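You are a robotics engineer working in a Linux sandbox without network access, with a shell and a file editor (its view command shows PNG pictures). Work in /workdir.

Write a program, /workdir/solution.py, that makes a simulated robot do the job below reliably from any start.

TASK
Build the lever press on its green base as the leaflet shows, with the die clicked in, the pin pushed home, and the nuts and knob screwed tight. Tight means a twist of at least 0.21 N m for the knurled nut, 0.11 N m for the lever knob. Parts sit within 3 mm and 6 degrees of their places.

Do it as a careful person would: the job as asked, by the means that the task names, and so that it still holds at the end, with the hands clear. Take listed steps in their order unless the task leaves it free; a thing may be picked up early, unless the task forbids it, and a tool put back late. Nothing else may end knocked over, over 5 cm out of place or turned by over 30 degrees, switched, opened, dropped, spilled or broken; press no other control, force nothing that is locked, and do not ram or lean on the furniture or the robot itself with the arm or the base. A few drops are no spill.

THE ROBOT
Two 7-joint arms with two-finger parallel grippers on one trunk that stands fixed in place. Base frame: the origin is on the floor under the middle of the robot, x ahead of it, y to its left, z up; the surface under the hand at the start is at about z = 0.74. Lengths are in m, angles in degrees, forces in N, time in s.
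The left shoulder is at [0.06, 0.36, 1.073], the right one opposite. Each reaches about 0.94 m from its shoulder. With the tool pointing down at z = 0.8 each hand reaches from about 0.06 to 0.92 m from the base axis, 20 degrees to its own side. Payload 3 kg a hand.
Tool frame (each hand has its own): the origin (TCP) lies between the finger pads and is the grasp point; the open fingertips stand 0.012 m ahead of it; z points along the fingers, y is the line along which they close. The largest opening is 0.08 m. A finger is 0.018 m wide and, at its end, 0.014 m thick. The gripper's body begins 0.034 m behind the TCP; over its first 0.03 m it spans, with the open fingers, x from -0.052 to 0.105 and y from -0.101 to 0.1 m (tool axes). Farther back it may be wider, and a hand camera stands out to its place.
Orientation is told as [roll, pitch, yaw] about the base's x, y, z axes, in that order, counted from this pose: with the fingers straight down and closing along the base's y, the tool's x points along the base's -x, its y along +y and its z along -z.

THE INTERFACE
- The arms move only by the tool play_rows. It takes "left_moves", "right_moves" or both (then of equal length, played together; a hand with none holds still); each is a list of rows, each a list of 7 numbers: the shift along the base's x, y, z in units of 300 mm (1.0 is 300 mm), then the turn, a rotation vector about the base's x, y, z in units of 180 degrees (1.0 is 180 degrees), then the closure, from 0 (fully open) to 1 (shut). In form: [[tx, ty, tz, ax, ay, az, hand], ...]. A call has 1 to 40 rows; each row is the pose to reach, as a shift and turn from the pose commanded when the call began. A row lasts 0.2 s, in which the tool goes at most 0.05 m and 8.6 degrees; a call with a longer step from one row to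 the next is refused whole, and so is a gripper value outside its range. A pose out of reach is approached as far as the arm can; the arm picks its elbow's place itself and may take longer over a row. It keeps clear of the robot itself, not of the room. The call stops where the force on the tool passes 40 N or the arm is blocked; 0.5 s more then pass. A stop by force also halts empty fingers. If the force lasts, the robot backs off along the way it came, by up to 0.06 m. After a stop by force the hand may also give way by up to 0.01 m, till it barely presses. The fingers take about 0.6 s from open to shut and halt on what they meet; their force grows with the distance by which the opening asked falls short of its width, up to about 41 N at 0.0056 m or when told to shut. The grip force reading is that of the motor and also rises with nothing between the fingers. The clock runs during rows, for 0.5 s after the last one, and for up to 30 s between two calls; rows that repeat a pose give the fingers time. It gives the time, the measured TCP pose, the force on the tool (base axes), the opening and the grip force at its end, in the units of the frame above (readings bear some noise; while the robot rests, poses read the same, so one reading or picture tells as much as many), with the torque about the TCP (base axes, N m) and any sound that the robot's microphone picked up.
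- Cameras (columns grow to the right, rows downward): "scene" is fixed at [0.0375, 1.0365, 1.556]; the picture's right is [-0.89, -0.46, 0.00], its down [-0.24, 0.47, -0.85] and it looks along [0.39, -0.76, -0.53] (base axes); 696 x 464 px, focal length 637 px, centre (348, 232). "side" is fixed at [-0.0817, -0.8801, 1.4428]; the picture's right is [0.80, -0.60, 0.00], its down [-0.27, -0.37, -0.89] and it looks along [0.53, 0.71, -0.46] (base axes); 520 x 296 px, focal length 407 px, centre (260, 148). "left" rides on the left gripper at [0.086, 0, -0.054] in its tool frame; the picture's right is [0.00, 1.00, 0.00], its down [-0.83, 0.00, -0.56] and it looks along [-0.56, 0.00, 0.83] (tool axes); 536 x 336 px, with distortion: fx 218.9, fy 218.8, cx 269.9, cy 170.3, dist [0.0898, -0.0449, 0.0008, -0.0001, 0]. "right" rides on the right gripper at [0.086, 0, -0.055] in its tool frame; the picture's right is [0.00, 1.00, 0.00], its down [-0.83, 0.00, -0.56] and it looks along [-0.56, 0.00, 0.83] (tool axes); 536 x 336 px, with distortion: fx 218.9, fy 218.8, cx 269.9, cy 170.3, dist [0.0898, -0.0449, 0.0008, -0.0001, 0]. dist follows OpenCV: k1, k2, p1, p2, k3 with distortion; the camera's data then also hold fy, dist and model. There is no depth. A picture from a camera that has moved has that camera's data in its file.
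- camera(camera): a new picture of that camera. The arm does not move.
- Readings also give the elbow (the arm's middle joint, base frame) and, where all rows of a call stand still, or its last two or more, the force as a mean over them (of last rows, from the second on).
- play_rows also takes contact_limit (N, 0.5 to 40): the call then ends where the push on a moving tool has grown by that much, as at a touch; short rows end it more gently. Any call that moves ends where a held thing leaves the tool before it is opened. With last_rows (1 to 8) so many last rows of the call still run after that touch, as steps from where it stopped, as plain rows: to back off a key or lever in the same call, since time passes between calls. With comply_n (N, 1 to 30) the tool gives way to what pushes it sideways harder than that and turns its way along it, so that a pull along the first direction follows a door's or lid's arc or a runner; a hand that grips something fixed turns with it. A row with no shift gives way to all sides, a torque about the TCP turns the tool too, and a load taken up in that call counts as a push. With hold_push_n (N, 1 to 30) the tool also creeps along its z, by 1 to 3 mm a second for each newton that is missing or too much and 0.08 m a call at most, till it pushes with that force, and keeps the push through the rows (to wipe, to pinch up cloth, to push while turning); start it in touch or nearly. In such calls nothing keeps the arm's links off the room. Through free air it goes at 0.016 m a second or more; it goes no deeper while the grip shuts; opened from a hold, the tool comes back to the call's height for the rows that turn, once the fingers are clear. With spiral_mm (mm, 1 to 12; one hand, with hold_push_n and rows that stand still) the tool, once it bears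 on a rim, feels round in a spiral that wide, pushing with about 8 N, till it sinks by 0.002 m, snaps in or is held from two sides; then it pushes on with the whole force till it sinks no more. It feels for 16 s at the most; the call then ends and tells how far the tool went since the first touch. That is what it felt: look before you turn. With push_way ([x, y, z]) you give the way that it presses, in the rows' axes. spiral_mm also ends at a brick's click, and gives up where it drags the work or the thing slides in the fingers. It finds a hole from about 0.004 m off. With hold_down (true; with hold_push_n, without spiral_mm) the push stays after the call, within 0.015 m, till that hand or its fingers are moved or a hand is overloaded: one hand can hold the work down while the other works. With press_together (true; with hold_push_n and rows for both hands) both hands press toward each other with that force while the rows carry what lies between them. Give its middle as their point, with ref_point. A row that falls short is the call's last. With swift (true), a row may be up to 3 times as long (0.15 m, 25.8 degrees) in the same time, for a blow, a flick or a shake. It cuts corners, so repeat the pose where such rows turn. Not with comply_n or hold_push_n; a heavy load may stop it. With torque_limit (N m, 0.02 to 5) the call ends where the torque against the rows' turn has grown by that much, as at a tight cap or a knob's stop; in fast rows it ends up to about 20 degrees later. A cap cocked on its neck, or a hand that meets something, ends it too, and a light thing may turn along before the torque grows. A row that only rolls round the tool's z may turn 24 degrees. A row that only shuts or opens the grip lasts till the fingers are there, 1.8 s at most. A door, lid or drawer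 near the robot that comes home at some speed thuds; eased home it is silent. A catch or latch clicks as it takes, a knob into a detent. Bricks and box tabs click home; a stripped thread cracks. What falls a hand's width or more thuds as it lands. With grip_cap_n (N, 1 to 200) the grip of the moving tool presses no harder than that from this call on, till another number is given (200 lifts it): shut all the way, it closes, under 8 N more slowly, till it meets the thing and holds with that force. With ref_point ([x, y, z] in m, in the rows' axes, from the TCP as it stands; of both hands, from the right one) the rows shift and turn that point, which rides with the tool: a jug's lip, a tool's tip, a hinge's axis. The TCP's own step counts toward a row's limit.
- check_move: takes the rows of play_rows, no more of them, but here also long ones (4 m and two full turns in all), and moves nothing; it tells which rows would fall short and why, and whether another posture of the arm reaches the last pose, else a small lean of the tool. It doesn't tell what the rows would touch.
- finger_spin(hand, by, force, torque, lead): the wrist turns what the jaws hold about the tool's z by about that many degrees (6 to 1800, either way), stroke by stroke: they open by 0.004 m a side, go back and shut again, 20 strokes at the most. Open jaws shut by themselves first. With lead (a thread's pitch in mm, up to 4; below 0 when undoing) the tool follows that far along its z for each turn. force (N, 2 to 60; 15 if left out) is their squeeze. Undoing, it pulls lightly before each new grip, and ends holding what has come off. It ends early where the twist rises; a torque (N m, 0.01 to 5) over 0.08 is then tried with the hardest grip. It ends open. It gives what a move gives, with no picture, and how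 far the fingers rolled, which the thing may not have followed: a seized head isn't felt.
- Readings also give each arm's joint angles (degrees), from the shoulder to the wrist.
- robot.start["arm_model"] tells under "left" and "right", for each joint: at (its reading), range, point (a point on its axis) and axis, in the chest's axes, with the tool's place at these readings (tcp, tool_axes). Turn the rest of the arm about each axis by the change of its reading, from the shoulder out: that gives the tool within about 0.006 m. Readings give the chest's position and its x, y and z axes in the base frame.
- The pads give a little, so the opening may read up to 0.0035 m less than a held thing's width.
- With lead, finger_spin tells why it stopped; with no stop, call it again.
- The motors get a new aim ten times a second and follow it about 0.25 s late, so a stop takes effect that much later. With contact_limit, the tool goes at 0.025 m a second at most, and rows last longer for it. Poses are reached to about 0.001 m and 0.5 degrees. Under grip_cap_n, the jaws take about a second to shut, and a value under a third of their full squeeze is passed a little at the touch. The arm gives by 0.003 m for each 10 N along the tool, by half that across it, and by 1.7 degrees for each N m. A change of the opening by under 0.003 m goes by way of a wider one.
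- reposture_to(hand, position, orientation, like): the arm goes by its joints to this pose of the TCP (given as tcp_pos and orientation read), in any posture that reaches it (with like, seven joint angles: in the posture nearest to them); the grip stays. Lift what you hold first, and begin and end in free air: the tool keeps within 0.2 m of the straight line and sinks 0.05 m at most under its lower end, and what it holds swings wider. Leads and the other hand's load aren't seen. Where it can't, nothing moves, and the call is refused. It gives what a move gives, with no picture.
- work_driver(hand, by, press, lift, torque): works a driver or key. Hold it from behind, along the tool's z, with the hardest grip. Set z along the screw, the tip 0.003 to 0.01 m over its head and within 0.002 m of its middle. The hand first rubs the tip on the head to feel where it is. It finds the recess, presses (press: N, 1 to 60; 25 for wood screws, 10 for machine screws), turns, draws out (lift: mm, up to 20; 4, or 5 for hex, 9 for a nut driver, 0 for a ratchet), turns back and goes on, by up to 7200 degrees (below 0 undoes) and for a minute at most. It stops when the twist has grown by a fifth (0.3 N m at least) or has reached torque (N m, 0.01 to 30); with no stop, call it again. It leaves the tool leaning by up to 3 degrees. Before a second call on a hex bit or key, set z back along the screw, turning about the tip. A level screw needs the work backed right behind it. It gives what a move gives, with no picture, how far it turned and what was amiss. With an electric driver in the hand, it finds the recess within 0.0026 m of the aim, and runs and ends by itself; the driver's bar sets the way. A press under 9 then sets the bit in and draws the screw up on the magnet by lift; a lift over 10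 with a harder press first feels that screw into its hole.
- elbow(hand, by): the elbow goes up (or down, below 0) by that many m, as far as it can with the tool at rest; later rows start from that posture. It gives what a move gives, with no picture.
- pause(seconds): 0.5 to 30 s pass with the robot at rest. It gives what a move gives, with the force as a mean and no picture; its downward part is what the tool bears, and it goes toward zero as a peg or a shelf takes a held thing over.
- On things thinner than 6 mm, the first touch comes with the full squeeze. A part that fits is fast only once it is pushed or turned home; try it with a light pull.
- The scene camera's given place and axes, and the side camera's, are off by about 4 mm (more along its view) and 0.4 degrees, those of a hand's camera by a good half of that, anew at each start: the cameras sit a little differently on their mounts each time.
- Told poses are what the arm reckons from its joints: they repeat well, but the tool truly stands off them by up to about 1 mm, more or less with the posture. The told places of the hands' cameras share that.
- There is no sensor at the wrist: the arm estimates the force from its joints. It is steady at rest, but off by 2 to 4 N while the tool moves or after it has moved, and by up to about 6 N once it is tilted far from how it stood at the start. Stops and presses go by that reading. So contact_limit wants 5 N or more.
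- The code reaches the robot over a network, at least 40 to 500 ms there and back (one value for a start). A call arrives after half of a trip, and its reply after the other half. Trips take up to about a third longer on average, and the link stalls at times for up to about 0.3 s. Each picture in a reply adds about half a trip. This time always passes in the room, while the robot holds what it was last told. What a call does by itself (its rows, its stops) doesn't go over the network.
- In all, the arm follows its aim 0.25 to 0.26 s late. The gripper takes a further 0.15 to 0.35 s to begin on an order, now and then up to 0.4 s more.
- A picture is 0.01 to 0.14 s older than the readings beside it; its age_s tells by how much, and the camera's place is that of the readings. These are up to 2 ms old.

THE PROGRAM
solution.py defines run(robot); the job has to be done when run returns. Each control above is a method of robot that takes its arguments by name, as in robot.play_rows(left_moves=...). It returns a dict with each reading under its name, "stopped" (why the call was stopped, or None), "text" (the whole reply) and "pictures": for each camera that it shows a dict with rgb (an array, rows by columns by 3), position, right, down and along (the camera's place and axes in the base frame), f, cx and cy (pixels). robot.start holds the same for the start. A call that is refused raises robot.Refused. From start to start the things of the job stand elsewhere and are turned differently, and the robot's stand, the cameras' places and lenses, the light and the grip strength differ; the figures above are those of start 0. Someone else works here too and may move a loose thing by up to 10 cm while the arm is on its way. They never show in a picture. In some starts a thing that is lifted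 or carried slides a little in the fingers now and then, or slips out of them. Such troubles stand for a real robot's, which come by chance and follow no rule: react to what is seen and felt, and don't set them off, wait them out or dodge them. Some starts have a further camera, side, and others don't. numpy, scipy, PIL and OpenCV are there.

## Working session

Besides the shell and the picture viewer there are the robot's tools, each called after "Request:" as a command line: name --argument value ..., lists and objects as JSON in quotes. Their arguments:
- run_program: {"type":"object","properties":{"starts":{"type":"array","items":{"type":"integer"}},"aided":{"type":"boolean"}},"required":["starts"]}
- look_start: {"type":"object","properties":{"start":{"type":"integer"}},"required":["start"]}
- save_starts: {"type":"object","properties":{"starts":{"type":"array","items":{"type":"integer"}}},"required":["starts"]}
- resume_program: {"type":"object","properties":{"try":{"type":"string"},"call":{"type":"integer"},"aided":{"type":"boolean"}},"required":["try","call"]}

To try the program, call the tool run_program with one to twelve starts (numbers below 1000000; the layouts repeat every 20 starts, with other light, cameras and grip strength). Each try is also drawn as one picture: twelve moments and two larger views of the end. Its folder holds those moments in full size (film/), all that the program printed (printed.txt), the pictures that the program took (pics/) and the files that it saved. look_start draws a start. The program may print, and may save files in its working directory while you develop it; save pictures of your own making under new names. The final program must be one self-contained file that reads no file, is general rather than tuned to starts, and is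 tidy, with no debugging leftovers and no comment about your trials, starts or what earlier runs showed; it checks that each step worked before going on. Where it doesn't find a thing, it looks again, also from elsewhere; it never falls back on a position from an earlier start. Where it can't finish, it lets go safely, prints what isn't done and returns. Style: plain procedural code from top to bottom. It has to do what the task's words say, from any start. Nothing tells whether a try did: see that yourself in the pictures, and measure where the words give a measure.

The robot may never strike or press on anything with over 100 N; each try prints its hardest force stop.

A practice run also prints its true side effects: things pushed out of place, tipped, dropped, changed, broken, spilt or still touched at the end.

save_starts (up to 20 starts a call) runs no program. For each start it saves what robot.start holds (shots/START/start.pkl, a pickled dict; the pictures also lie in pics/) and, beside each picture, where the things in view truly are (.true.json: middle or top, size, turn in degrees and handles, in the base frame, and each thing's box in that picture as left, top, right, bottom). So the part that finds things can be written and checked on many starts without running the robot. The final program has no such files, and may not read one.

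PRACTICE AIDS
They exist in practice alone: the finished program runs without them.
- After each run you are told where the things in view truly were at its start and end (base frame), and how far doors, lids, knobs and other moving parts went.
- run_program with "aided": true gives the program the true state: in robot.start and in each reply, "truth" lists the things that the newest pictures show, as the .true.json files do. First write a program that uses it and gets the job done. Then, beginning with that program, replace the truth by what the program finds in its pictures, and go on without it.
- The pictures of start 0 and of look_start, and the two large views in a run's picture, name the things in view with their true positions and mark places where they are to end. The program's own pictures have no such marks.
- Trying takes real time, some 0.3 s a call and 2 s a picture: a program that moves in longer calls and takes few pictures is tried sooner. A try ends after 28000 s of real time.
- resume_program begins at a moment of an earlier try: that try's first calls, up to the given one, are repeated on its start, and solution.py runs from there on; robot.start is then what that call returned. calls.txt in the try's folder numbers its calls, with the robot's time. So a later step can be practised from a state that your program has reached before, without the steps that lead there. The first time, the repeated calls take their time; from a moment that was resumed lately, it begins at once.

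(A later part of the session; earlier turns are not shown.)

View /workdir/v/m0.png

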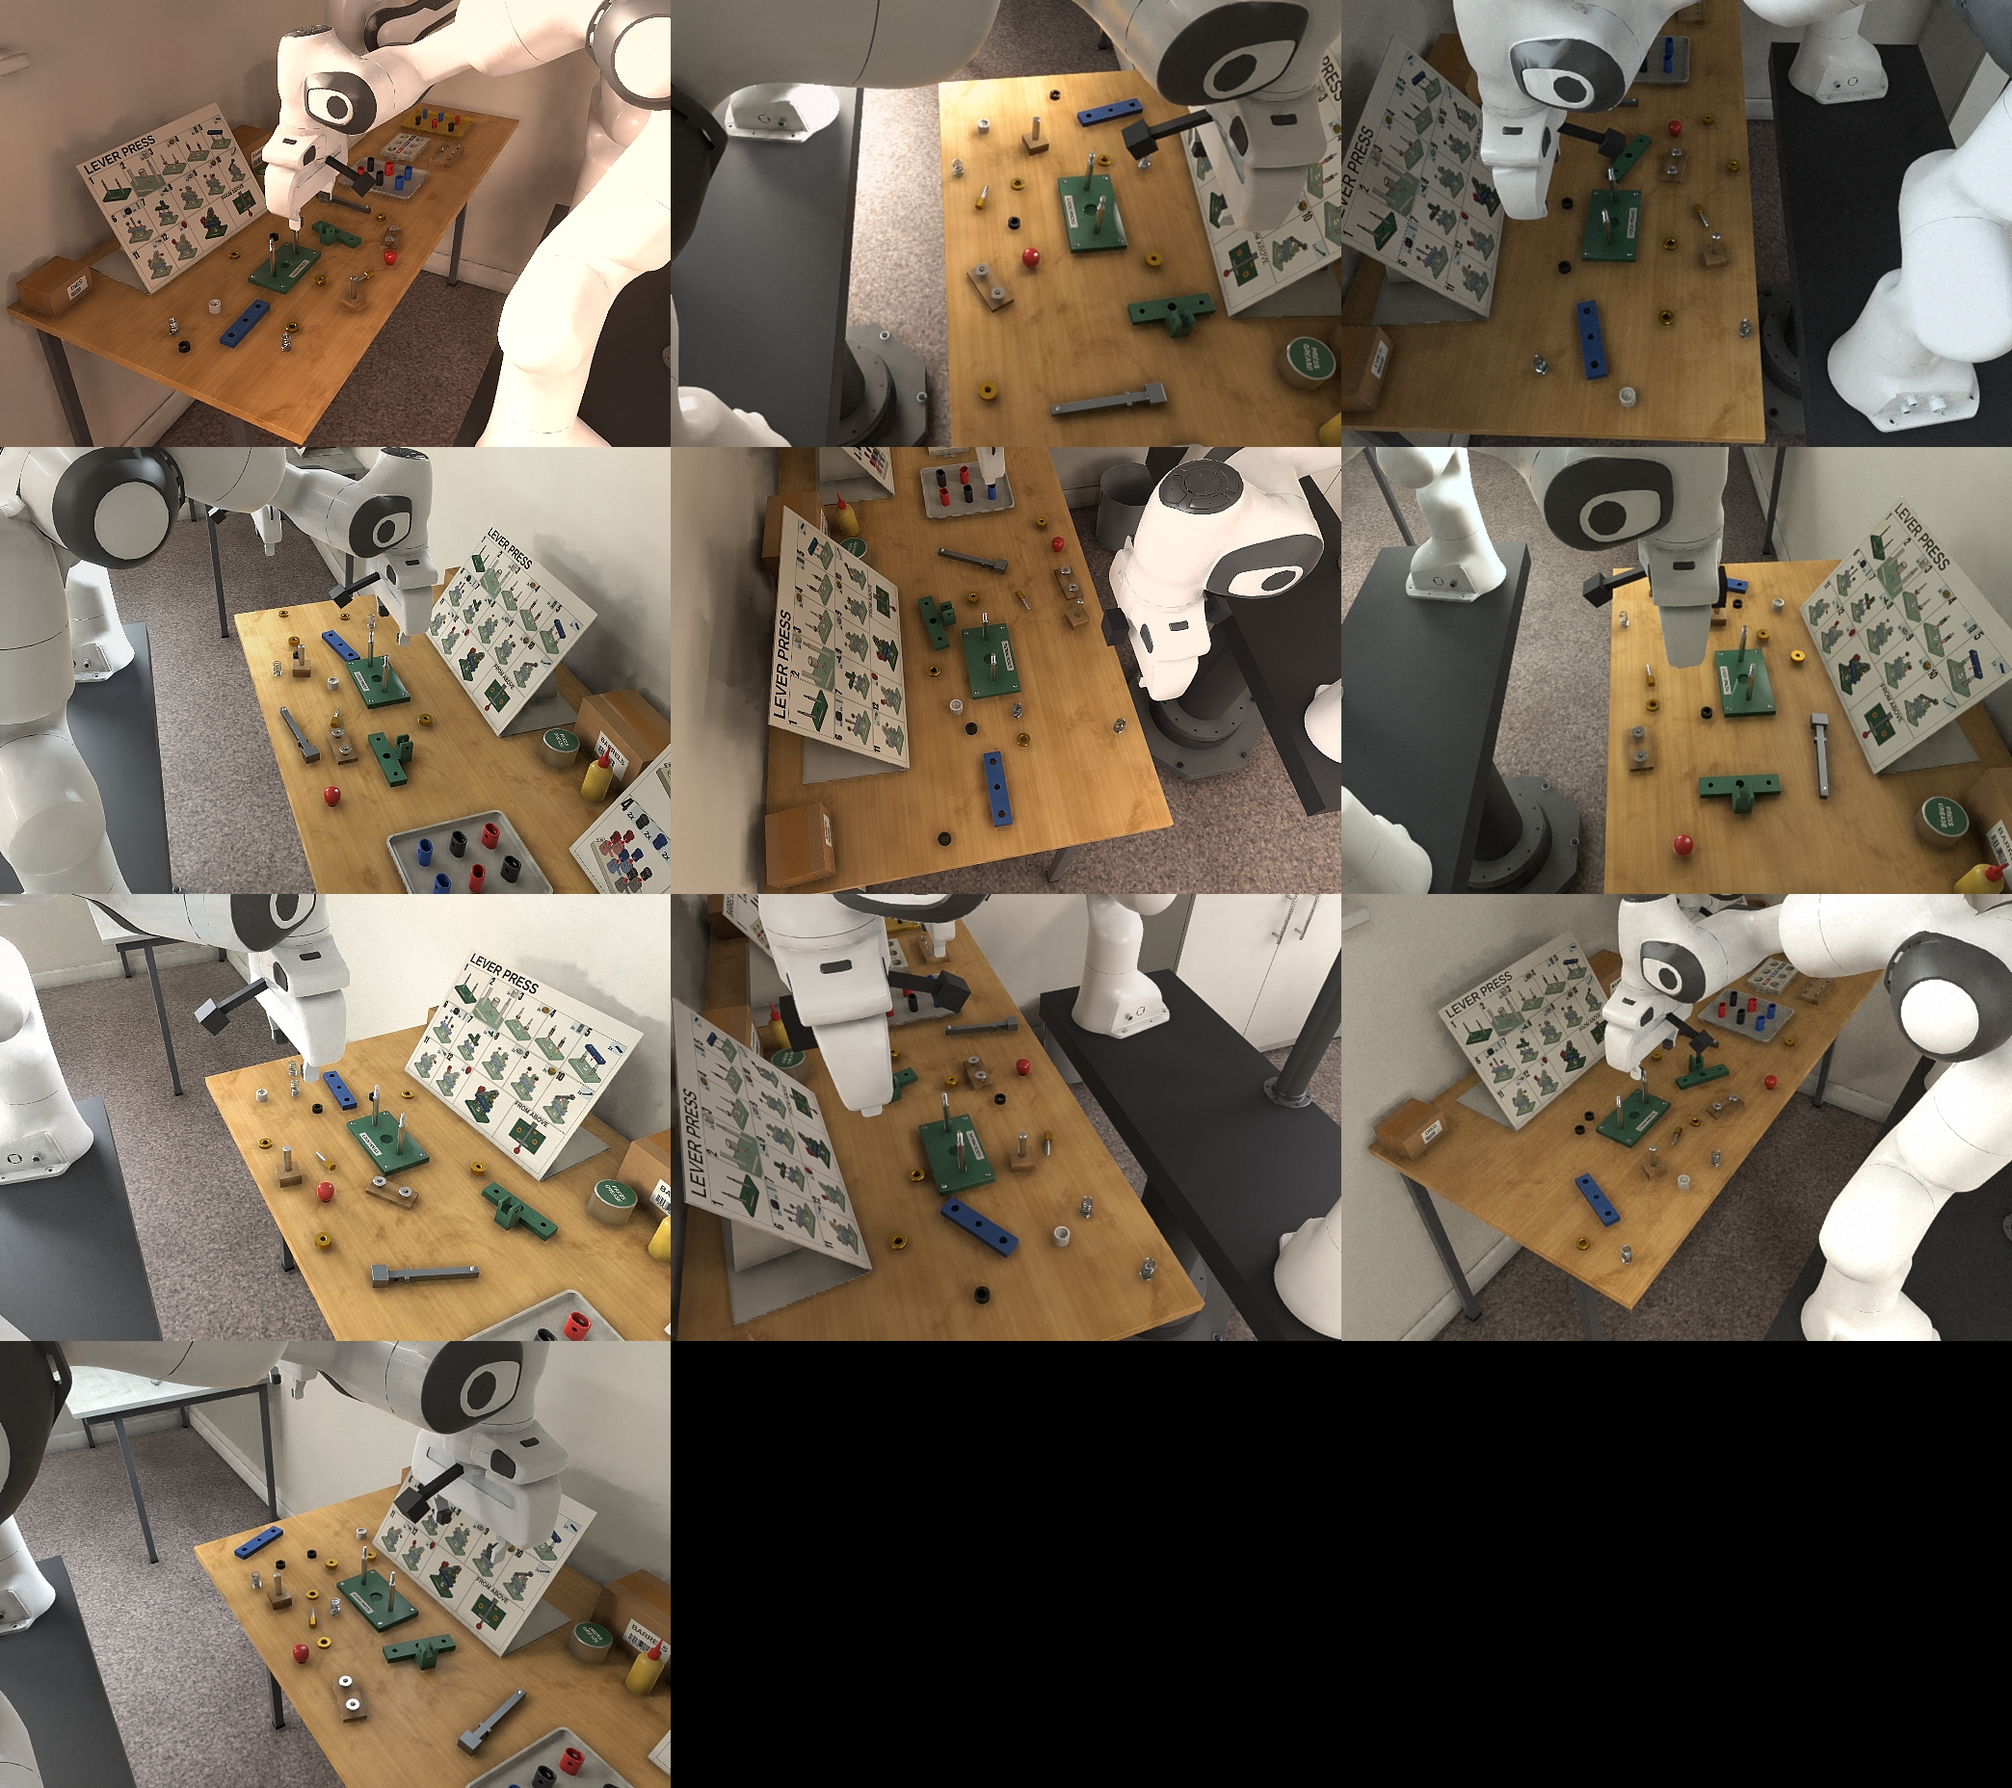

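View /workdir/v/m1.png

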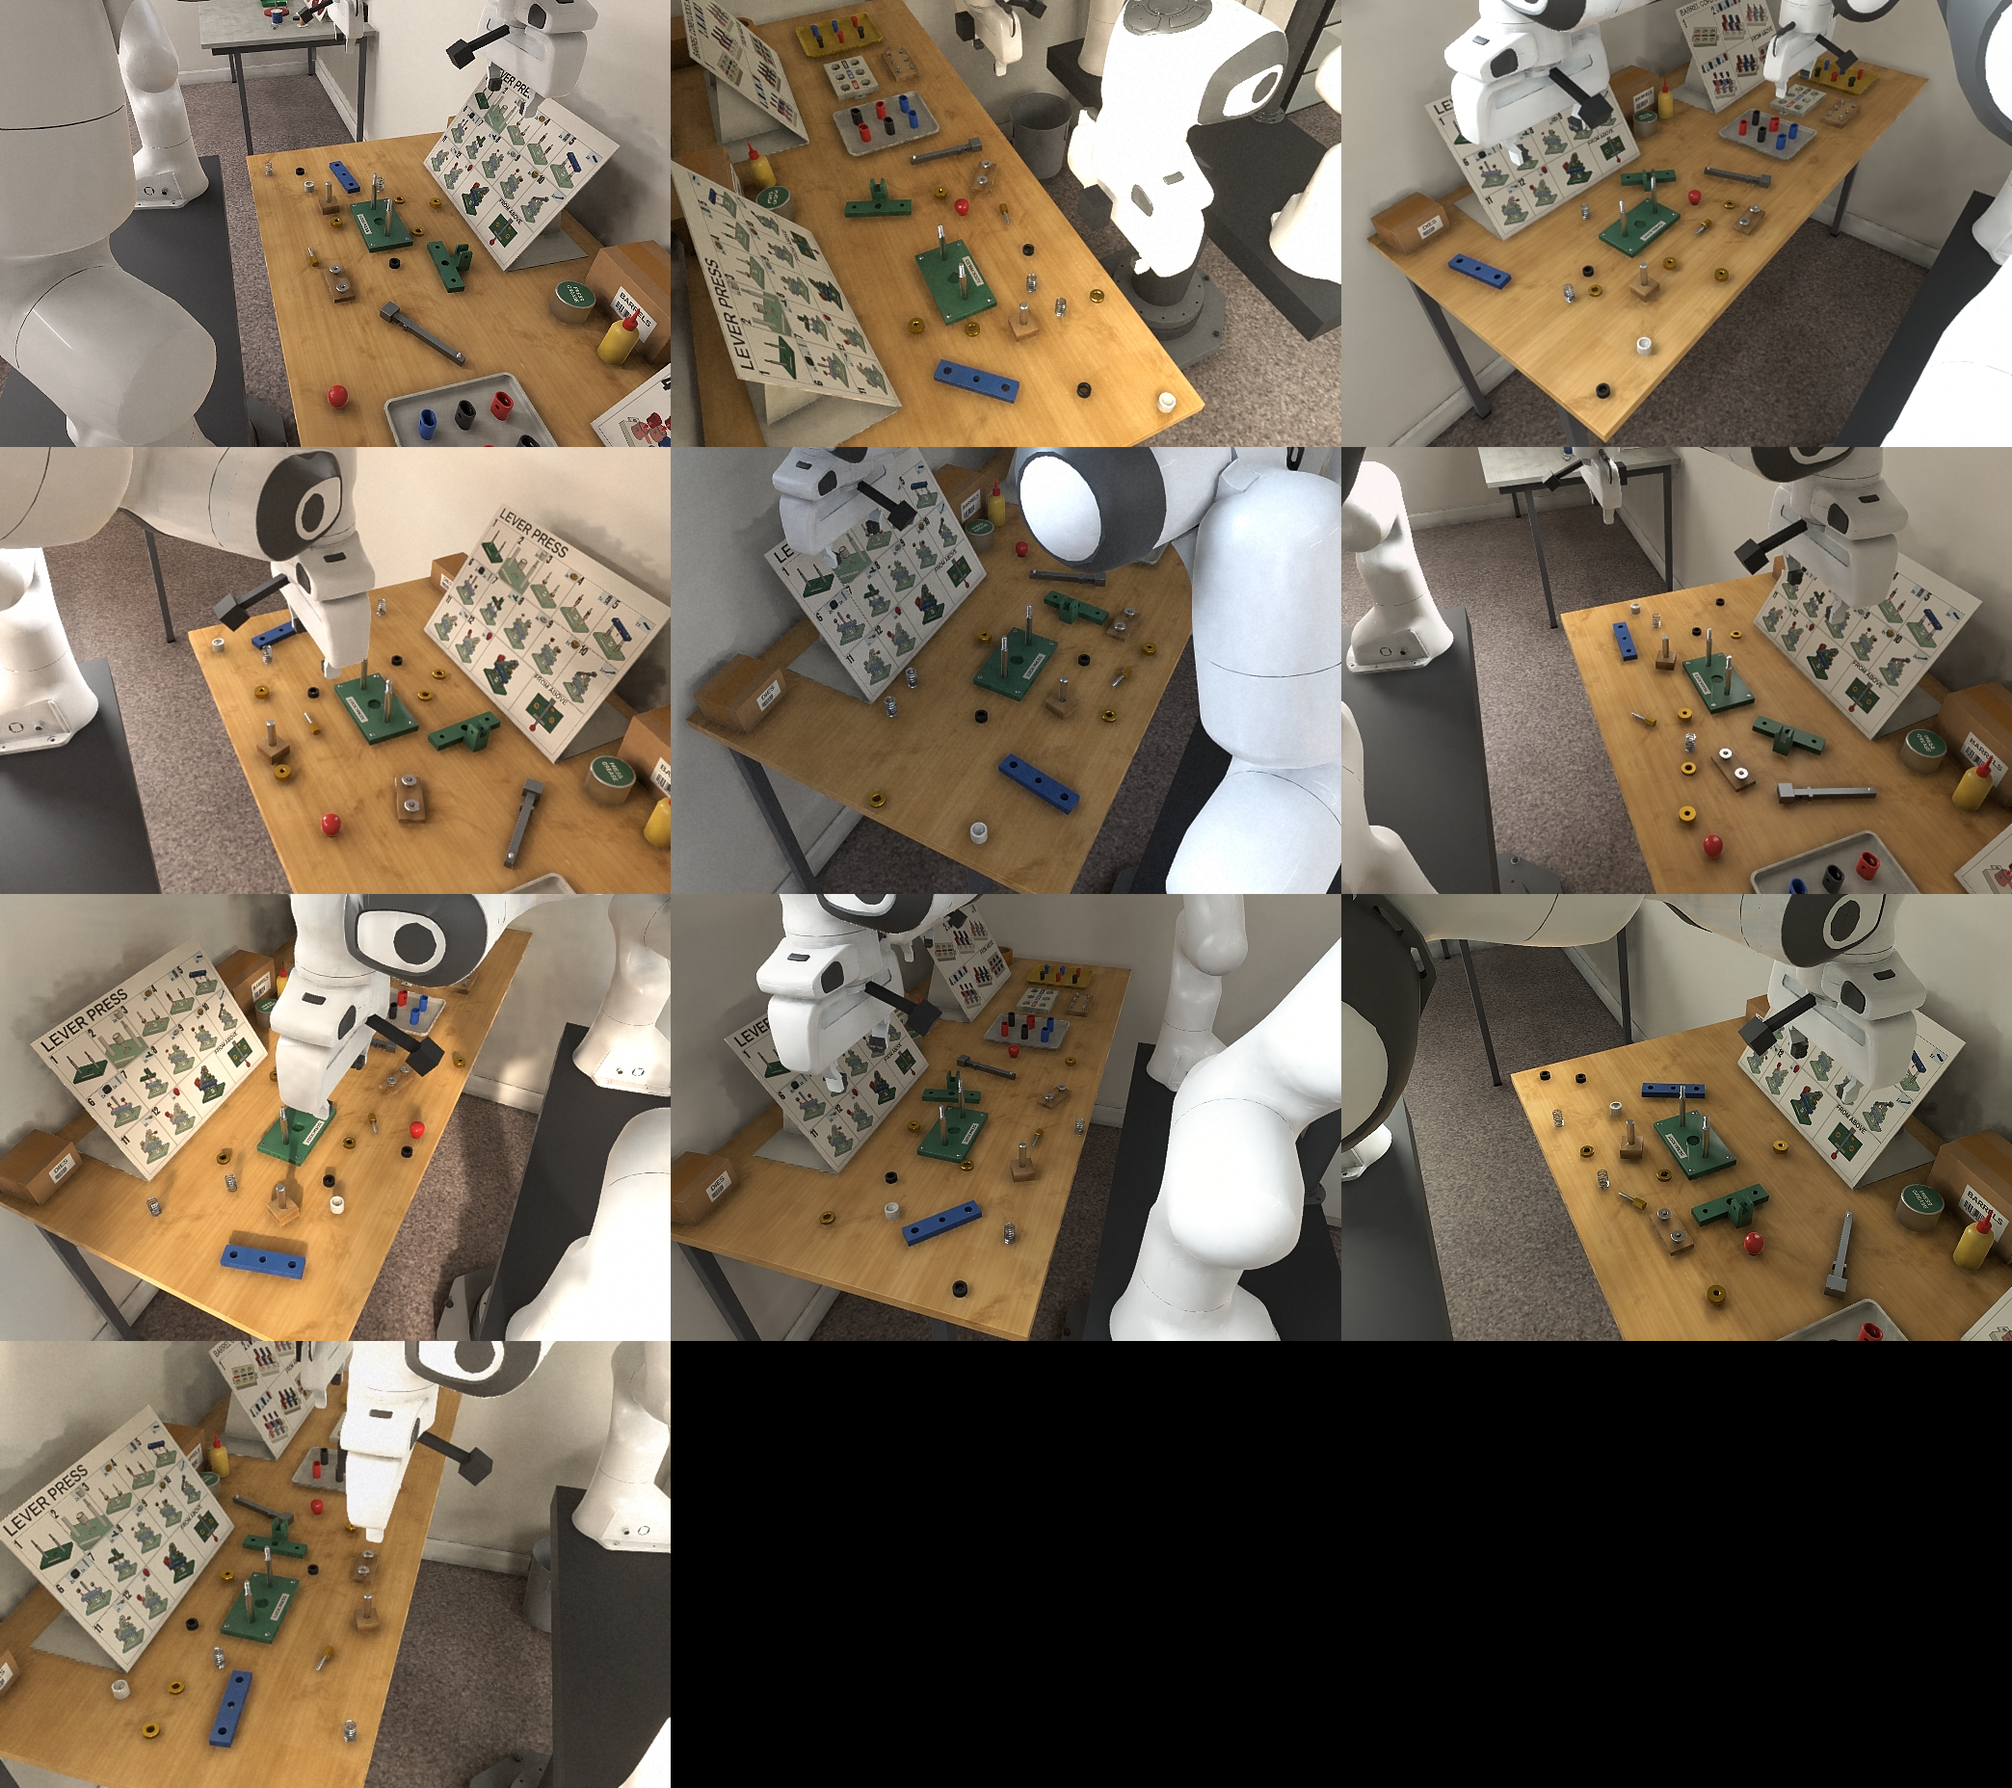

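```bash
cd /workdir; cat > /tmp/c.py <<'E'
import pickle,numpy as np,json,glob
s=pickle.load(open('shots/0/start.pkl','rb'))
def ray(p,u,v):
    return p['along']+p['right']*(u-p['cx'])/p['f']+p['down']*(v-p['cy'])/p['f']
p=s['pictures']['scene']
def onz(p,u,v,z):
    d=ray(p,u,v); return p['position']+d*(z-p['position'][2])/d[2]
for u,v in [(385,865),(865,480)]: print(onz(p,60+u/4,90+v/4,0.74))
d=ray(p,60+75/4,90+330/4); print(p['position']+d*(0.30-p['position'][1])/d[1])
print('base',onz(p,60+945/4,90+738/4,0.752),onz(p,60+897/4,90+785/4,0.752),onz(p,60+990/4,90+692/4,0.752),'knob',onz(p,60+1380/4,90+708/4,0.758))
al={}
for i in range(20):
    d=json.load(open(f'shots/{i}/pics/000_scene.true.json'))
    for t in d['things']: al.setdefault(t['name'],[]).append(t['centre'][:2]+[t['yaw']])
for k,v in al.items():
    v=np.array(v); print(k,len(v),v.min(0),v.max(0), v[:,2] if len(v)<=20 else '')
E
python3 /tmp/c.py
```

```text
[0.85596466 0.30265267 0.74      ]
[ 0.85224757 -0.14360079  0.74      ]
[0.99389793 0.3        1.01150971]
base [0.6500476  0.09050168 0.752     ] [0.65052782 0.13835288 0.752     ] [0.65052764 0.04161831 0.752     ] knob [ 0.44910444 -0.03501394  0.758     ]
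spring seat 40 [   0.298   -0.203 -162.   ] [  0.811   0.468 172.   ] 
return spring 40 [ 2.48e-01 -1.58e-01 -1.73e+02] [  0.814   0.45  179.   ] 
rubber buffer 40 [ 3.49e-01 -1.65e-01 -1.80e+02] [  0.831   0.423 166.   ] 
thick washer 40 [   0.315   -0.277 -124.   ] [ 6.0e-01  2.1e-02 -5.6e+01] 
slide bar 20 [  0.345   0.099 -96.   ] [  0.858   0.428 159.   ] [-89.  14. -76. -77.  89. 159. -96. 124. -25.  21. -83. -43.  12.  17.
 -10.  86.  15.  46. -28.  97.]
punch 20 [ 3.07e-01 -4.00e-03 -1.20e+02] [  0.627   0.324 -64.   ] [-103.  -73.  -76. -107.  -77.  -93. -100. -104. -120.  -95.  -88.  -94.
  -93.  -69. -107. -119. -116.  -64. -117.  -66.]
press bridge 20 [   0.462   -0.26  -179.   ] [7.86e-01 8.00e-03 1.80e+02] [ -13. -176. -117.  -90.  100.  179.  103.   15. -121.  164.  -95.  157.
   46. -176.   -5.  131.  154. -168. -179.  180.]
press lever 20 [   0.343   -0.397 -171.   ] [ 8.04e-01 -2.70e-02  1.34e+02] [ -97.  -87.  -90. -171.   62.  -11.   68.   80.  -92.  101.   33.   84.
  109.  -50.  110.   71.   93. -102.  134.   71.]
pivot pin 20 [ 3.11e-01 -6.20e-02 -1.18e+02] [  0.599   0.181 -51.   ] [-114. -111.  -66. -115.  -72.  -84.  -78. -114.  -75. -118.  -86. -103.
  -92.  -89. -104.  -51.  -56.  -95.  -59.  -99.]
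nest die 20 [ 3.72e-01  1.04e-01 -1.39e+02] [  0.842   0.495 159.   ] [-127.  154.   26.  -67.   86.   24.  -82. -137.   77.  -20.  -77.   30.
  148.  113.  135. -118. -103.    8. -139.  159.]
knurled nut 40 [   0.268   -0.365 -173.   ] [  0.79    0.289 175.   ] 
```

```bash
cd /workdir; mkdir -p dev; cat > dev/ex_lib.py <<'E'
import numpy as np, cv2, pickle, json
from scipy.spatial.transform import Rotation as Rot
R0=np.diag([-1.,1.,-1.])
S={}
def rpy(r=0,p=0,y=0): return Rot.from_euler('xyz',[r,p,y],degrees=True).as_matrix()@R0
def init(robot):
    S['robot']=robot; S['last']=robot.start; S['n']=0
def pose(h):
    r=S['last']; return np.array(r[h+'_tcp_pos']), rpy(*r[h+'_orientation'])
def go(h,p,R,g=0,step=0.045,**kw):
    p0,Rc=pose(h)
    d=np.array(p)-p0; w=Rot.from_matrix(R@Rc.T).as_rotvec(degrees=True)
    n=int(max(np.linalg.norm(d)/step,np.linalg.norm(w)/8))+1
    rows=[list(d*k/n/0.3)+list(w*k/n/180)+[g] for k in range(1,n+1)]
    r=S['robot'].play_rows(**{h+'_moves':rows},**kw)
    S['last']=r
    return r
def snap(h,name):
    r=S['robot'].camera(camera=h)
    p=r['pictures'][h]
    p['tcp']=pose(h) if h in('left','right') else None
    p['truth']=r.get('truth')
    pickle.dump(p,open(name+'.pkl','wb'))
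    return r
def campose(c,R):
    return np.array(c)-R@np.array([0.086,0,-0.054])
E
cat dev/ex_lib.py > solution.py; cat >> solution.py <<'E'
def run(robot):
    init(robot)
    print([a for a in dir(robot) if not a.startswith('_')])
    r=go('right',[0.45,-0.45,1.05],rpy())
    print(r['text'],r.keys(),r['pictures'].keys())
    n=np.array([-0.888,0,0.459]); up=np.array([0.459,0,0.888])
    R=rpy(0,-28.7,0)
    k=0
    for v,ys in [(0.235,[0.24,0.13,0.03,-0.08]),(0.14,[-0.08,0.03,0.13,0.24])]:
        for y in ys:
            c=np.array([0.854,y,0.74])+up*v+n*0.135
            r=go('left',campose(c,R),R)
            print(r['stopped'],r['left_tcp_pos'],campose(c,R))
            r=snap('left',f'leaf{k}');k+=1
    print(r['text'])
    R=rpy(0,-20,0)
    for y in [0.24,0.13,0.03,-0.08]:
        c=np.array([0.854,y,0.74])+up*0.075+n*0.135
        r=go('left',campose(c,R),R)
        print(r['stopped'],r['left_tcp_pos'],campose(c,R))
        r=snap('left',f'leaf{k}');k+=1
E
```

```text
(no output)
```

Request:
run_program --starts '[0]' --aided true

```text
start 0: the program ran to its end; ended at 22 s after 25 calls; force stops 0; side effects: none; picture: runs/002_start0/film.png
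truly, at the start (base frame, m): spring seat middle [0.776, 0.101, 0.744], turned -143.0 degrees; return spring middle [0.511, 0.308, 0.757], turned 117.0 degrees; rubber buffer middle [0.734, -0.003, 0.746], turned -145.0 degrees; thick washer middle [0.475, -0.102, 0.76], turned -79.0 degrees; spring seat middle [0.53, 0.254, 0.744], turned -9.0 degrees; return spring middle [0.725, 0.373, 0.757], turned 179.0 degrees; rubber buffer middle [0.681, 0.397, 0.746], turned -180.0 degrees; thick washer middle [0.484, -0.151, 0.76], turned -79.0 degrees; slide bar middle [0.617, 0.288, 0.747], turned -89.0 degrees; punch middle [0.455, 0.135, 0.78], turned -103.0 degrees; press bridge middle [0.61, -0.068, 0.765], turned -13.0 degrees; press lever middle [0.66, -0.229, 0.75], turned -97.0 degrees; pivot pin middle [0.474, 0.045, 0.747], turned -114.0 degrees; nest die middle [0.698, 0.278, 0.75], turned -127.0 degrees; knurled nut middle [0.542, -0.203, 0.748], turned 175.0 degrees; knurled nut middle [0.55, 0.102, 0.748], turned 131.0 degrees
truly, at the end (base frame, m): spring seat middle [0.776, 0.101, 0.744], turned -143.0 degrees; return spring middle [0.511, 0.308, 0.757], turned 117.0 degrees; rubber buffer middle [0.734, -0.003, 0.746], turned -145.0 degrees; thick washer middle [0.475, -0.102, 0.76], turned -79.0 degrees; spring seat middle [0.53, 0.254, 0.744], turned -9.0 degrees; return spring middle [0.725, 0.373, 0.757], turned 179.0 degrees; rubber buffer middle [0.681, 0.397, 0.746], turned -180.0 degrees; thick washer middle [0.484, -0.151, 0.76], turned -79.0 degrees; slide bar middle [0.617, 0.288, 0.747], turned -89.0 degrees; punch middle [0.455, 0.135, 0.78], turned -103.0 degrees; press bridge middle [0.61, -0.068, 0.765], turned -13.0 degrees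; press lever middle [0.66, -0.229, 0.75], turned -97.0 degrees; pivot pin middle [0.474, 0.045, 0.747], turned -114.0 degrees; nest die middle [0.698, 0.278, 0.75], turned -127.0 degrees; knurled nut middle [0.542, -0.203, 0.748], turned 175.0 degrees; knurled nut middle [0.55, 0.102, 0.748], turned 131.0 degrees
['Refused', 'start']
t: 2.4
left_tcp_pos: [0.4633, 0.2862, 1.051]
left_orientation: [0.0, 0.0, -0.1]
left_ft_force: [0.8, -0.1, -0.2]
left_moment: [-0.05, 0.05, 0.11]
left_grip_width: 0.0801
left_gripper_force: 0.0
left_joint angles: [4.5, -22.8, 5.7, 145.4, 2.6, 57.3, 8.2]
left_elbow: [0.0129, 0.3559, 1.3963]
right_tcp_pos: [0.45, -0.45, 1.0499]
right_orientation: [0.3, 0.0, -0.1]
right_ft_force: [-0.2, 1.1, 0.5]
right_moment: [-0.06, -0.06, 0.05]
right_grip_width: 0.0801
right_gripper_force: 0.2
right_joint angles: [0.8, -25.1, -13.4, 147.0, -6.3, 57.7, -7.8]
right_elbow: [-0.001, -0.3798, 1.3931]
right joints allow a turn about the tool's z of: [180.0, -240.0]
chest position: [0.0004, 0.0, 1.0729]
chest axes: [[1.0, -0.0001, -0.0002], [0.0001, 1.0, -0.0001], [0.0002, 0.0001, 1.0]] dict_keys(['stopped', 'text', 't', 'left_tcp_pos', 'left_orientation', 'left_ft_force', 'left_moment', 'left_grip_width', 'left_gripper_force', 'left_joint angles', 'left_elbow', 'right_tcp_pos', 'right_orientation', 'right_ft_force', 'right_moment', 'right_grip_width', 'right_gripper_force', 'right_joint angles', 'right_elbow', "right joints allow a turn about the tool's z of", 'chest position', 'chest axes', 'truth', 'pictures']) dict_keys([])
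None [0.943, 0.2399, 1.0045] [0.94335164 0.24       1.00457833]
None [0.941, 0.2287, 1.0037] [0.94335164 0.13       1.00457833]
None [0.9395, 0.2148, 1.0045] [0.94335164 0.03       1.00457833]
None [0.9376, 0.2048, 1.0033] [ 0.94335164 -0.08        1.00457833]
None [0.9298, 0.1651, 0.992] [ 0.89974664 -0.08        0.92021833]
None [0.9126, 0.0977, 0.9556] [0.89974664 0.03       0.92021833]
None [0.8998, 0.1297, 0.9207] [0.89974664 0.13       0.92021833]
None [0.8995, 0.2387, 0.92] [0.89974664 0.24       0.92021833]
taken
None [0.8678, 0.2414, 0.8462] [0.86782765 0.24       0.84723533]
None [0.8677, 0.1311, 0.8482] [0.86782765 0.13       0.84723533]
None [0.8671, 0.047, 0.8477] [0.86782765 0.03       0.84723533]
None [0.8661, 0.043, 0.8468] [ 0.86782765 -0.08        0.84723533]
```

```bash
cd /workdir; ls . runs/002_start0 runs/002_start0/pics | head -80; cat runs/002_start0/calls.txt | head -5; cat > dev/ut.py <<'E'
import pickle,numpy as np,cv2,glob,os
from PIL import Image
def load(f): return pickle.load(open(f,'rb'))
def proj(p,X):
    X=np.asarray(X,float); D=X-p['position']
    z=D@p['along']; x=D@p['right']/z; y=D@p['down']/z
    if 'dist' in p:
        k1,k2,p1,p2,k3=p['dist']; r2=x*x+y*y; s=1+k1*r2+k2*r2*r2
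        x,y=x*s+2*p1*x*y+p2*(r2+2*x*x), y*s+p1*(r2+2*y*y)+2*p2*x*y
        x=np.where((r2>2.6)|(z<=0),1e3,x)
    return np.stack([x*p['f']+p['cx'],y*p.get('fy',p['f'])+p['cy']],-1)
def ray(p,uv):
    uv=np.asarray(uv,float)
    K=np.array([[p['f'],0,p['cx']],[0,p.get('fy',p['f']),p['cy']],[0,0,1]])
    n=cv2.undistortPointsIter(uv.reshape(-1,1,2),K,np.array(p.get('dist',np.zeros(5))),None,None,(3,30,1e-9)).reshape(uv.shape)
    return p['along']+n[...,:1]*p['right']+n[...,1:]*p['down']
def onz(p,uv,z):
    d=ray(p,uv); return p['position']+d*((z-p['position'][2])/d[...,2:])
def plane(p,o,eu,ev,w,h,res):
    u,v=np.meshgrid(np.arange(w)*res,np.arange(h)*res)
    X=np.asarray(o)+u[...,None]*np.asarray(eu)+v[...,None]*np.asarray(ev)
    m=proj(p,X).astype(np.float32)
    return cv2.remap(p['rgb'],m[...,0],m[...,1],cv2.INTER_CUBIC)
def save(n,a): Image.fromarray(a).save(n)
def grid(ims,cols,scale=1):
    ims=[cv2.resize(i,None,fx=scale,fy=scale,interpolation=cv2.INTER_CUBIC if scale>=1 else cv2.INTER_AREA) for i in ims]
    h=max(i.shape[0] for i in ims); w=max(i.shape[1] for i in ims)
    G=np.zeros((h*((len(ims)+cols-1)//cols),w*cols,3),np.uint8)
    for k,i in enumerate(ims): G[(k//cols)*h:(k//cols)*h+i.shape[0],(k%cols)*w:(k%cols)*w+i.shape[1]]=i if i.ndim==3 else i[...,None]
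    return G
def tri(obs):
    A=np.zeros((3,3));b=np.zeros(3)
    for p,uv in obs:
        d=ray(p,uv); d/=np.linalg.norm(d); M=np.eye(3)-np.outer(d,d); A+=M; b+=M@p['position']
    return np.linalg.solve(A,b)
E
cat > /tmp/d.py <<'E'
import sys; sys.path.insert(0,'dev')
from ut import *
up=np.array([0.459,0,0.888])
res=0.00024; w=int(0.46/res); h=int(0.31/res)
o=np.array([0.854,0.31,0.74])+up*0.305
u,v=np.meshgrid(np.arange(w)*res,np.arange(h)*res)
X=o+u[...,None]*np.array([0,-1,0])-v[...,None]*up
best=np.full((h,w),9.);out=np.zeros((h,w,3),np.uint8)
for k in range(12):
    p=load(f'runs/002_start0/leaf{k}.pkl')
    im=plane(p,o,[0,-1,0],-up,w,h,res); m=proj(p,X)
    z=(X-p['position'])@p['along']+0.2*np.linalg.norm(X-p['position'],axis=-1)
    ok=(m[...,0]>2)&(m[...,0]<533)&(m[...,1]>2)&((m[...,1]<228)|((m[...,1]<333)&(abs(m[...,0]-270)<80)))
    s=ok&(z<best); best[s]=z[s]; out[s]=im[s]
save('v/leaf.png',out)
E
python3 /tmp/d.py
```

```text
.:
dev
pics
runs
shots
solution.py
start0
v

runs/002_start0:
calls.txt
film
film.png
leaf0.pkl
leaf1.pkl
leaf10.pkl
leaf11.pkl
leaf2.pkl
leaf3.pkl
leaf4.pkl
leaf5.pkl
leaf6.pkl
leaf7.pkl
leaf8.pkl
leaf9.pkl
pics
printed.txt
solution.py

runs/002_start0/pics:
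000_left.json
000_left.png
000_right.json
000_right.png
000_scene.json
000_scene.png
000_side.json
000_side.png
004_left.json
004_left.png
006_left.json
006_left.png
008_left.json
008_left.png
010_left.json
010_left.png
012_left.json
012_left.png
015_left.json
015_left.png
017_left.json
017_left.png
019_left.json
019_left.png
022_left.json
022_left.png
024_left.json
024_left.png
026_left.json
026_left.png
029_left.json
029_left.png
1 2.4 s play_rows
2 5.9 s play_rows
3 6.0 s camera
4 6.8 s play_rows
5 6.9 s camera
```

View /workdir/v/leaf.png

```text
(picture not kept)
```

```bash
cd /workdir
cat dev/ex_lib.py > solution.py; cat >> solution.py <<'E'
def lookat(h,t,dist,yaw,pitch,name):
    R=rpy(0,pitch,yaw); al=R@np.array([-0.56,0,0.83])
    al=R@np.array([-0.45,0,0.893])
    p=campose(np.array(t)-al*dist,R)
    r=go(h,p,R)
    print(name,r['stopped'],r[h+'_tcp_pos'],p.round(3),r[h+'_orientation'])
    snap(h,name)
def run(robot):
    init(robot)
    T={}
    tr=robot.start['truth']
    print(type(tr), tr if not isinstance(tr,list) else tr[0])
    for t in (tr if isinstance(tr,list) else tr['things']): T.setdefault(t['name'],[]).append(np.array(t['centre']))
    r=go('left',[0.45,0.45,1.05],rpy())
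    R=rpy(0,-28.7,0)
    k=0
    for y,z in [(-0.08,1.02),(-0.08,0.93),(0.0,0.87),(0.16,0.87)]:
        r=go('right',[0.655+(z-0.87)*0.45,y,z],R); snap('right',f'leaf{k}');k+=1
    go('right',[0.5,0,0.95],rpy())
    for nm in ['press bridge','press lever']:
        c=T[nm][0]
        for j,(yaw,pitch,d) in enumerate([(0,27,0.17),(-90,0,0.13),(-90,-35,0.14),(-27,-35,0.14),(63,-35,0.14),(90,-35,0.14),(90,0,0.13)]):
            lookat('right',c,d,yaw,pitch,nm.split()[1]+str(j)) if (nm=='press lever' or j in(0,1,)) else None
        go('right',pose('right')[0]*[1,1,0]+[0,0,0.95],pose('right')[1])
E
python3 - <<'E'
import pickle,sys; sys.path.insert(0,'/workdir/dev')
from ut import *
s=load('/workdir/shots/2/start.pkl')
print(onz(s['pictures']['scene'],[[(1514-1363)*1.0215,322*1.0215],[(1525-1363)*1.0215,200*1.0215]],0.74))
E
```

```text
[[0.67721823 0.29057106 0.74      ]
 [0.7158081  0.03276371 0.74      ]]
```

```bash
cd /workdir; sed -i 's/\[0.655+(z-0.87)\*0.45,y,z\]/[0.72-0.15*y+(z-0.87)*0.45,y,z]/' solution.py; sed -i 's/\[(0,27,0.17),(-90,0,0.13),(-90,-35,0.14),(-27,-35,0.14),(63,-35,0.14),(90,-35,0.14),(90,0,0.13)\]/[(0,27,0.17),(-90,0,0.13),(-90,-35,0.12),(-45,-20,0.12),(0,-30,0.14),(45,-20,0.12),(90,-20,0.12)]/' solution.py
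```

```text
(no output)
```

Request:
run_program --starts '[2]' --aided true

```text
start 2: the program ran to its end; ended at 37 s after 30 calls; force stops 0; side effects: none; picture: runs/003_start2/film.png
truly, at the start (base frame, m): spring seat middle [0.387, 0.128, 0.744], turned 113.0 degrees; return spring middle [0.259, 0.302, 0.757], turned -54.0 degrees; rubber buffer middle [0.57, 0.187, 0.746], turned -145.0 degrees; thick washer middle [0.39, -0.039, 0.76], turned -99.0 degrees; spring seat middle [0.388, 0.279, 0.744], turned 150.0 degrees; return spring middle [0.578, 0.373, 0.757], turned -52.0 degrees; rubber buffer middle [0.587, 0.041, 0.746], turned -14.0 degrees; thick washer middle [0.383, -0.088, 0.76], turned -99.0 degrees; slide bar middle [0.506, 0.322, 0.747], turned -76.0 degrees; punch middle [0.307, 0.157, 0.78], turned -76.0 degrees; press bridge middle [0.493, -0.089, 0.765], turned -117.0 degrees; press lever middle [0.553, -0.25, 0.75], turned -90.0 degrees; pivot pin middle [0.33, 0.065, 0.747], turned -66.0 degrees; nest die middle [0.44, 0.417, 0.75], turned 26.0 degrees; knurled nut middle [0.268, -0.063, 0.748], turned 102.0 degrees; knurled nut middle [0.318, -0.199, 0.748], turned 9.0 degrees
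truly, at the end (base frame, m): spring seat middle [0.387, 0.128, 0.744], turned 113.0 degrees; return spring middle [0.259, 0.302, 0.757], turned -54.0 degrees; rubber buffer middle [0.57, 0.187, 0.746], turned -145.0 degrees; thick washer middle [0.39, -0.039, 0.76], turned -99.0 degrees; spring seat middle [0.388, 0.279, 0.744], turned 150.0 degrees; return spring middle [0.578, 0.373, 0.757], turned -52.0 degrees; rubber buffer middle [0.587, 0.041, 0.746], turned -14.0 degrees; thick washer middle [0.383, -0.088, 0.76], turned -99.0 degrees; slide bar middle [0.506, 0.322, 0.747], turned -76.0 degrees; punch middle [0.307, 0.157, 0.78], turned -76.0 degrees; press bridge middle [0.493, -0.089, 0.765], turned -117.0 degrees; press lever middle [0.553, -0.25, 0.75], turned -90.0 degrees; pivot pin middle [0.33, 0.065, 0.747], turned -66.0 degrees; nest die middle [0.44, 0.417, 0.75], turned 26.0 degrees; knurled nut middle [0.268, -0.063, 0.748], turned 102.0 degrees; knurled nut middle [0.318, -0.199, 0.748], turned 9.0 degrees
<class 'list'> {'name': 'spring seat', 'centre': [0.387, 0.128, 0.744], 'size': [0.026, 0.025, 0.008], 'yaw': 113.0, 'tilt': 0, 'foot_top_z': [0.74, 0.748]}
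bridge0 None [0.5462, -0.0886, 0.8484] [ 0.546 -0.089  0.848] [0.2, 27.2, 0.2]
bridge1 None [0.4928, -0.1171, 0.8261] [ 0.493 -0.116  0.827] [0.0, -0.1, -90.5]
lever0 None [0.606, -0.2495, 0.8325] [ 0.606 -0.25   0.833] [0.3, 27.2, 0.0]
lever1 None [0.5532, -0.278, 0.8123] [ 0.553 -0.277  0.812] [-0.1, -0.3, -90.2]
lever2 None [0.553, -0.2461, 0.8118] [ 0.553 -0.246  0.812] [-0.1, -34.9, -90.3]
lever3 None [0.5607, -0.2575, 0.8113] [ 0.561 -0.258  0.811] [0.2, -20.2, -44.7]
lever4 None [0.5369, -0.2501, 0.8216] [ 0.537 -0.25   0.823] [-0.2, -29.7, 0.1]
lever5 None [0.5625, -0.242, 0.8123] [ 0.561 -0.242  0.811] [0.1, -20.4, 45.1]
lever6 None [0.554, -0.2395, 0.8091] [ 0.553 -0.238  0.811] [-0.6, -20.1, 78.5]
```

```bash
cd /workdir; cat > dev/show.py <<'E'
import sys; sys.path.insert(0,'/workdir/dev')
from ut import *
# show.py out cols scale [crop x0,y0,x1,y1|-] files...   (hand pictures are turned upright)
out,cols,scale,crop=sys.argv[1],int(sys.argv[2]),float(sys.argv[3]),sys.argv[4]
ims=[]
for f in sys.argv[5:]:
    im=load(f)['rgb'] if f.endswith('pkl') else np.array(Image.open(f).convert('RGB'))
    hand=im.shape[:2]==(336,536)
    if crop!='-':
        a=list(map(int,crop.split(','))); im=im[a[1]:a[3],a[0]:a[2]]
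    if hand: im=im[::-1,::-1]
    im=np.clip(im*(min(2.0,225/np.percentile(im,99))),0,255).astype(np.uint8)
    ims.append(np.ascontiguousarray(im))
save(out,grid(ims,cols,scale))
E
python3 dev/show.py v/a.png 2 1.7 - runs/003_start2/leaf[0-3].pkl; python3 dev/show.py v/b.png 3 1.6 70,20,470,290 runs/003_start2/bridge*.pkl runs/003_start2/lever*.pkl
```

```text
(no output)
```

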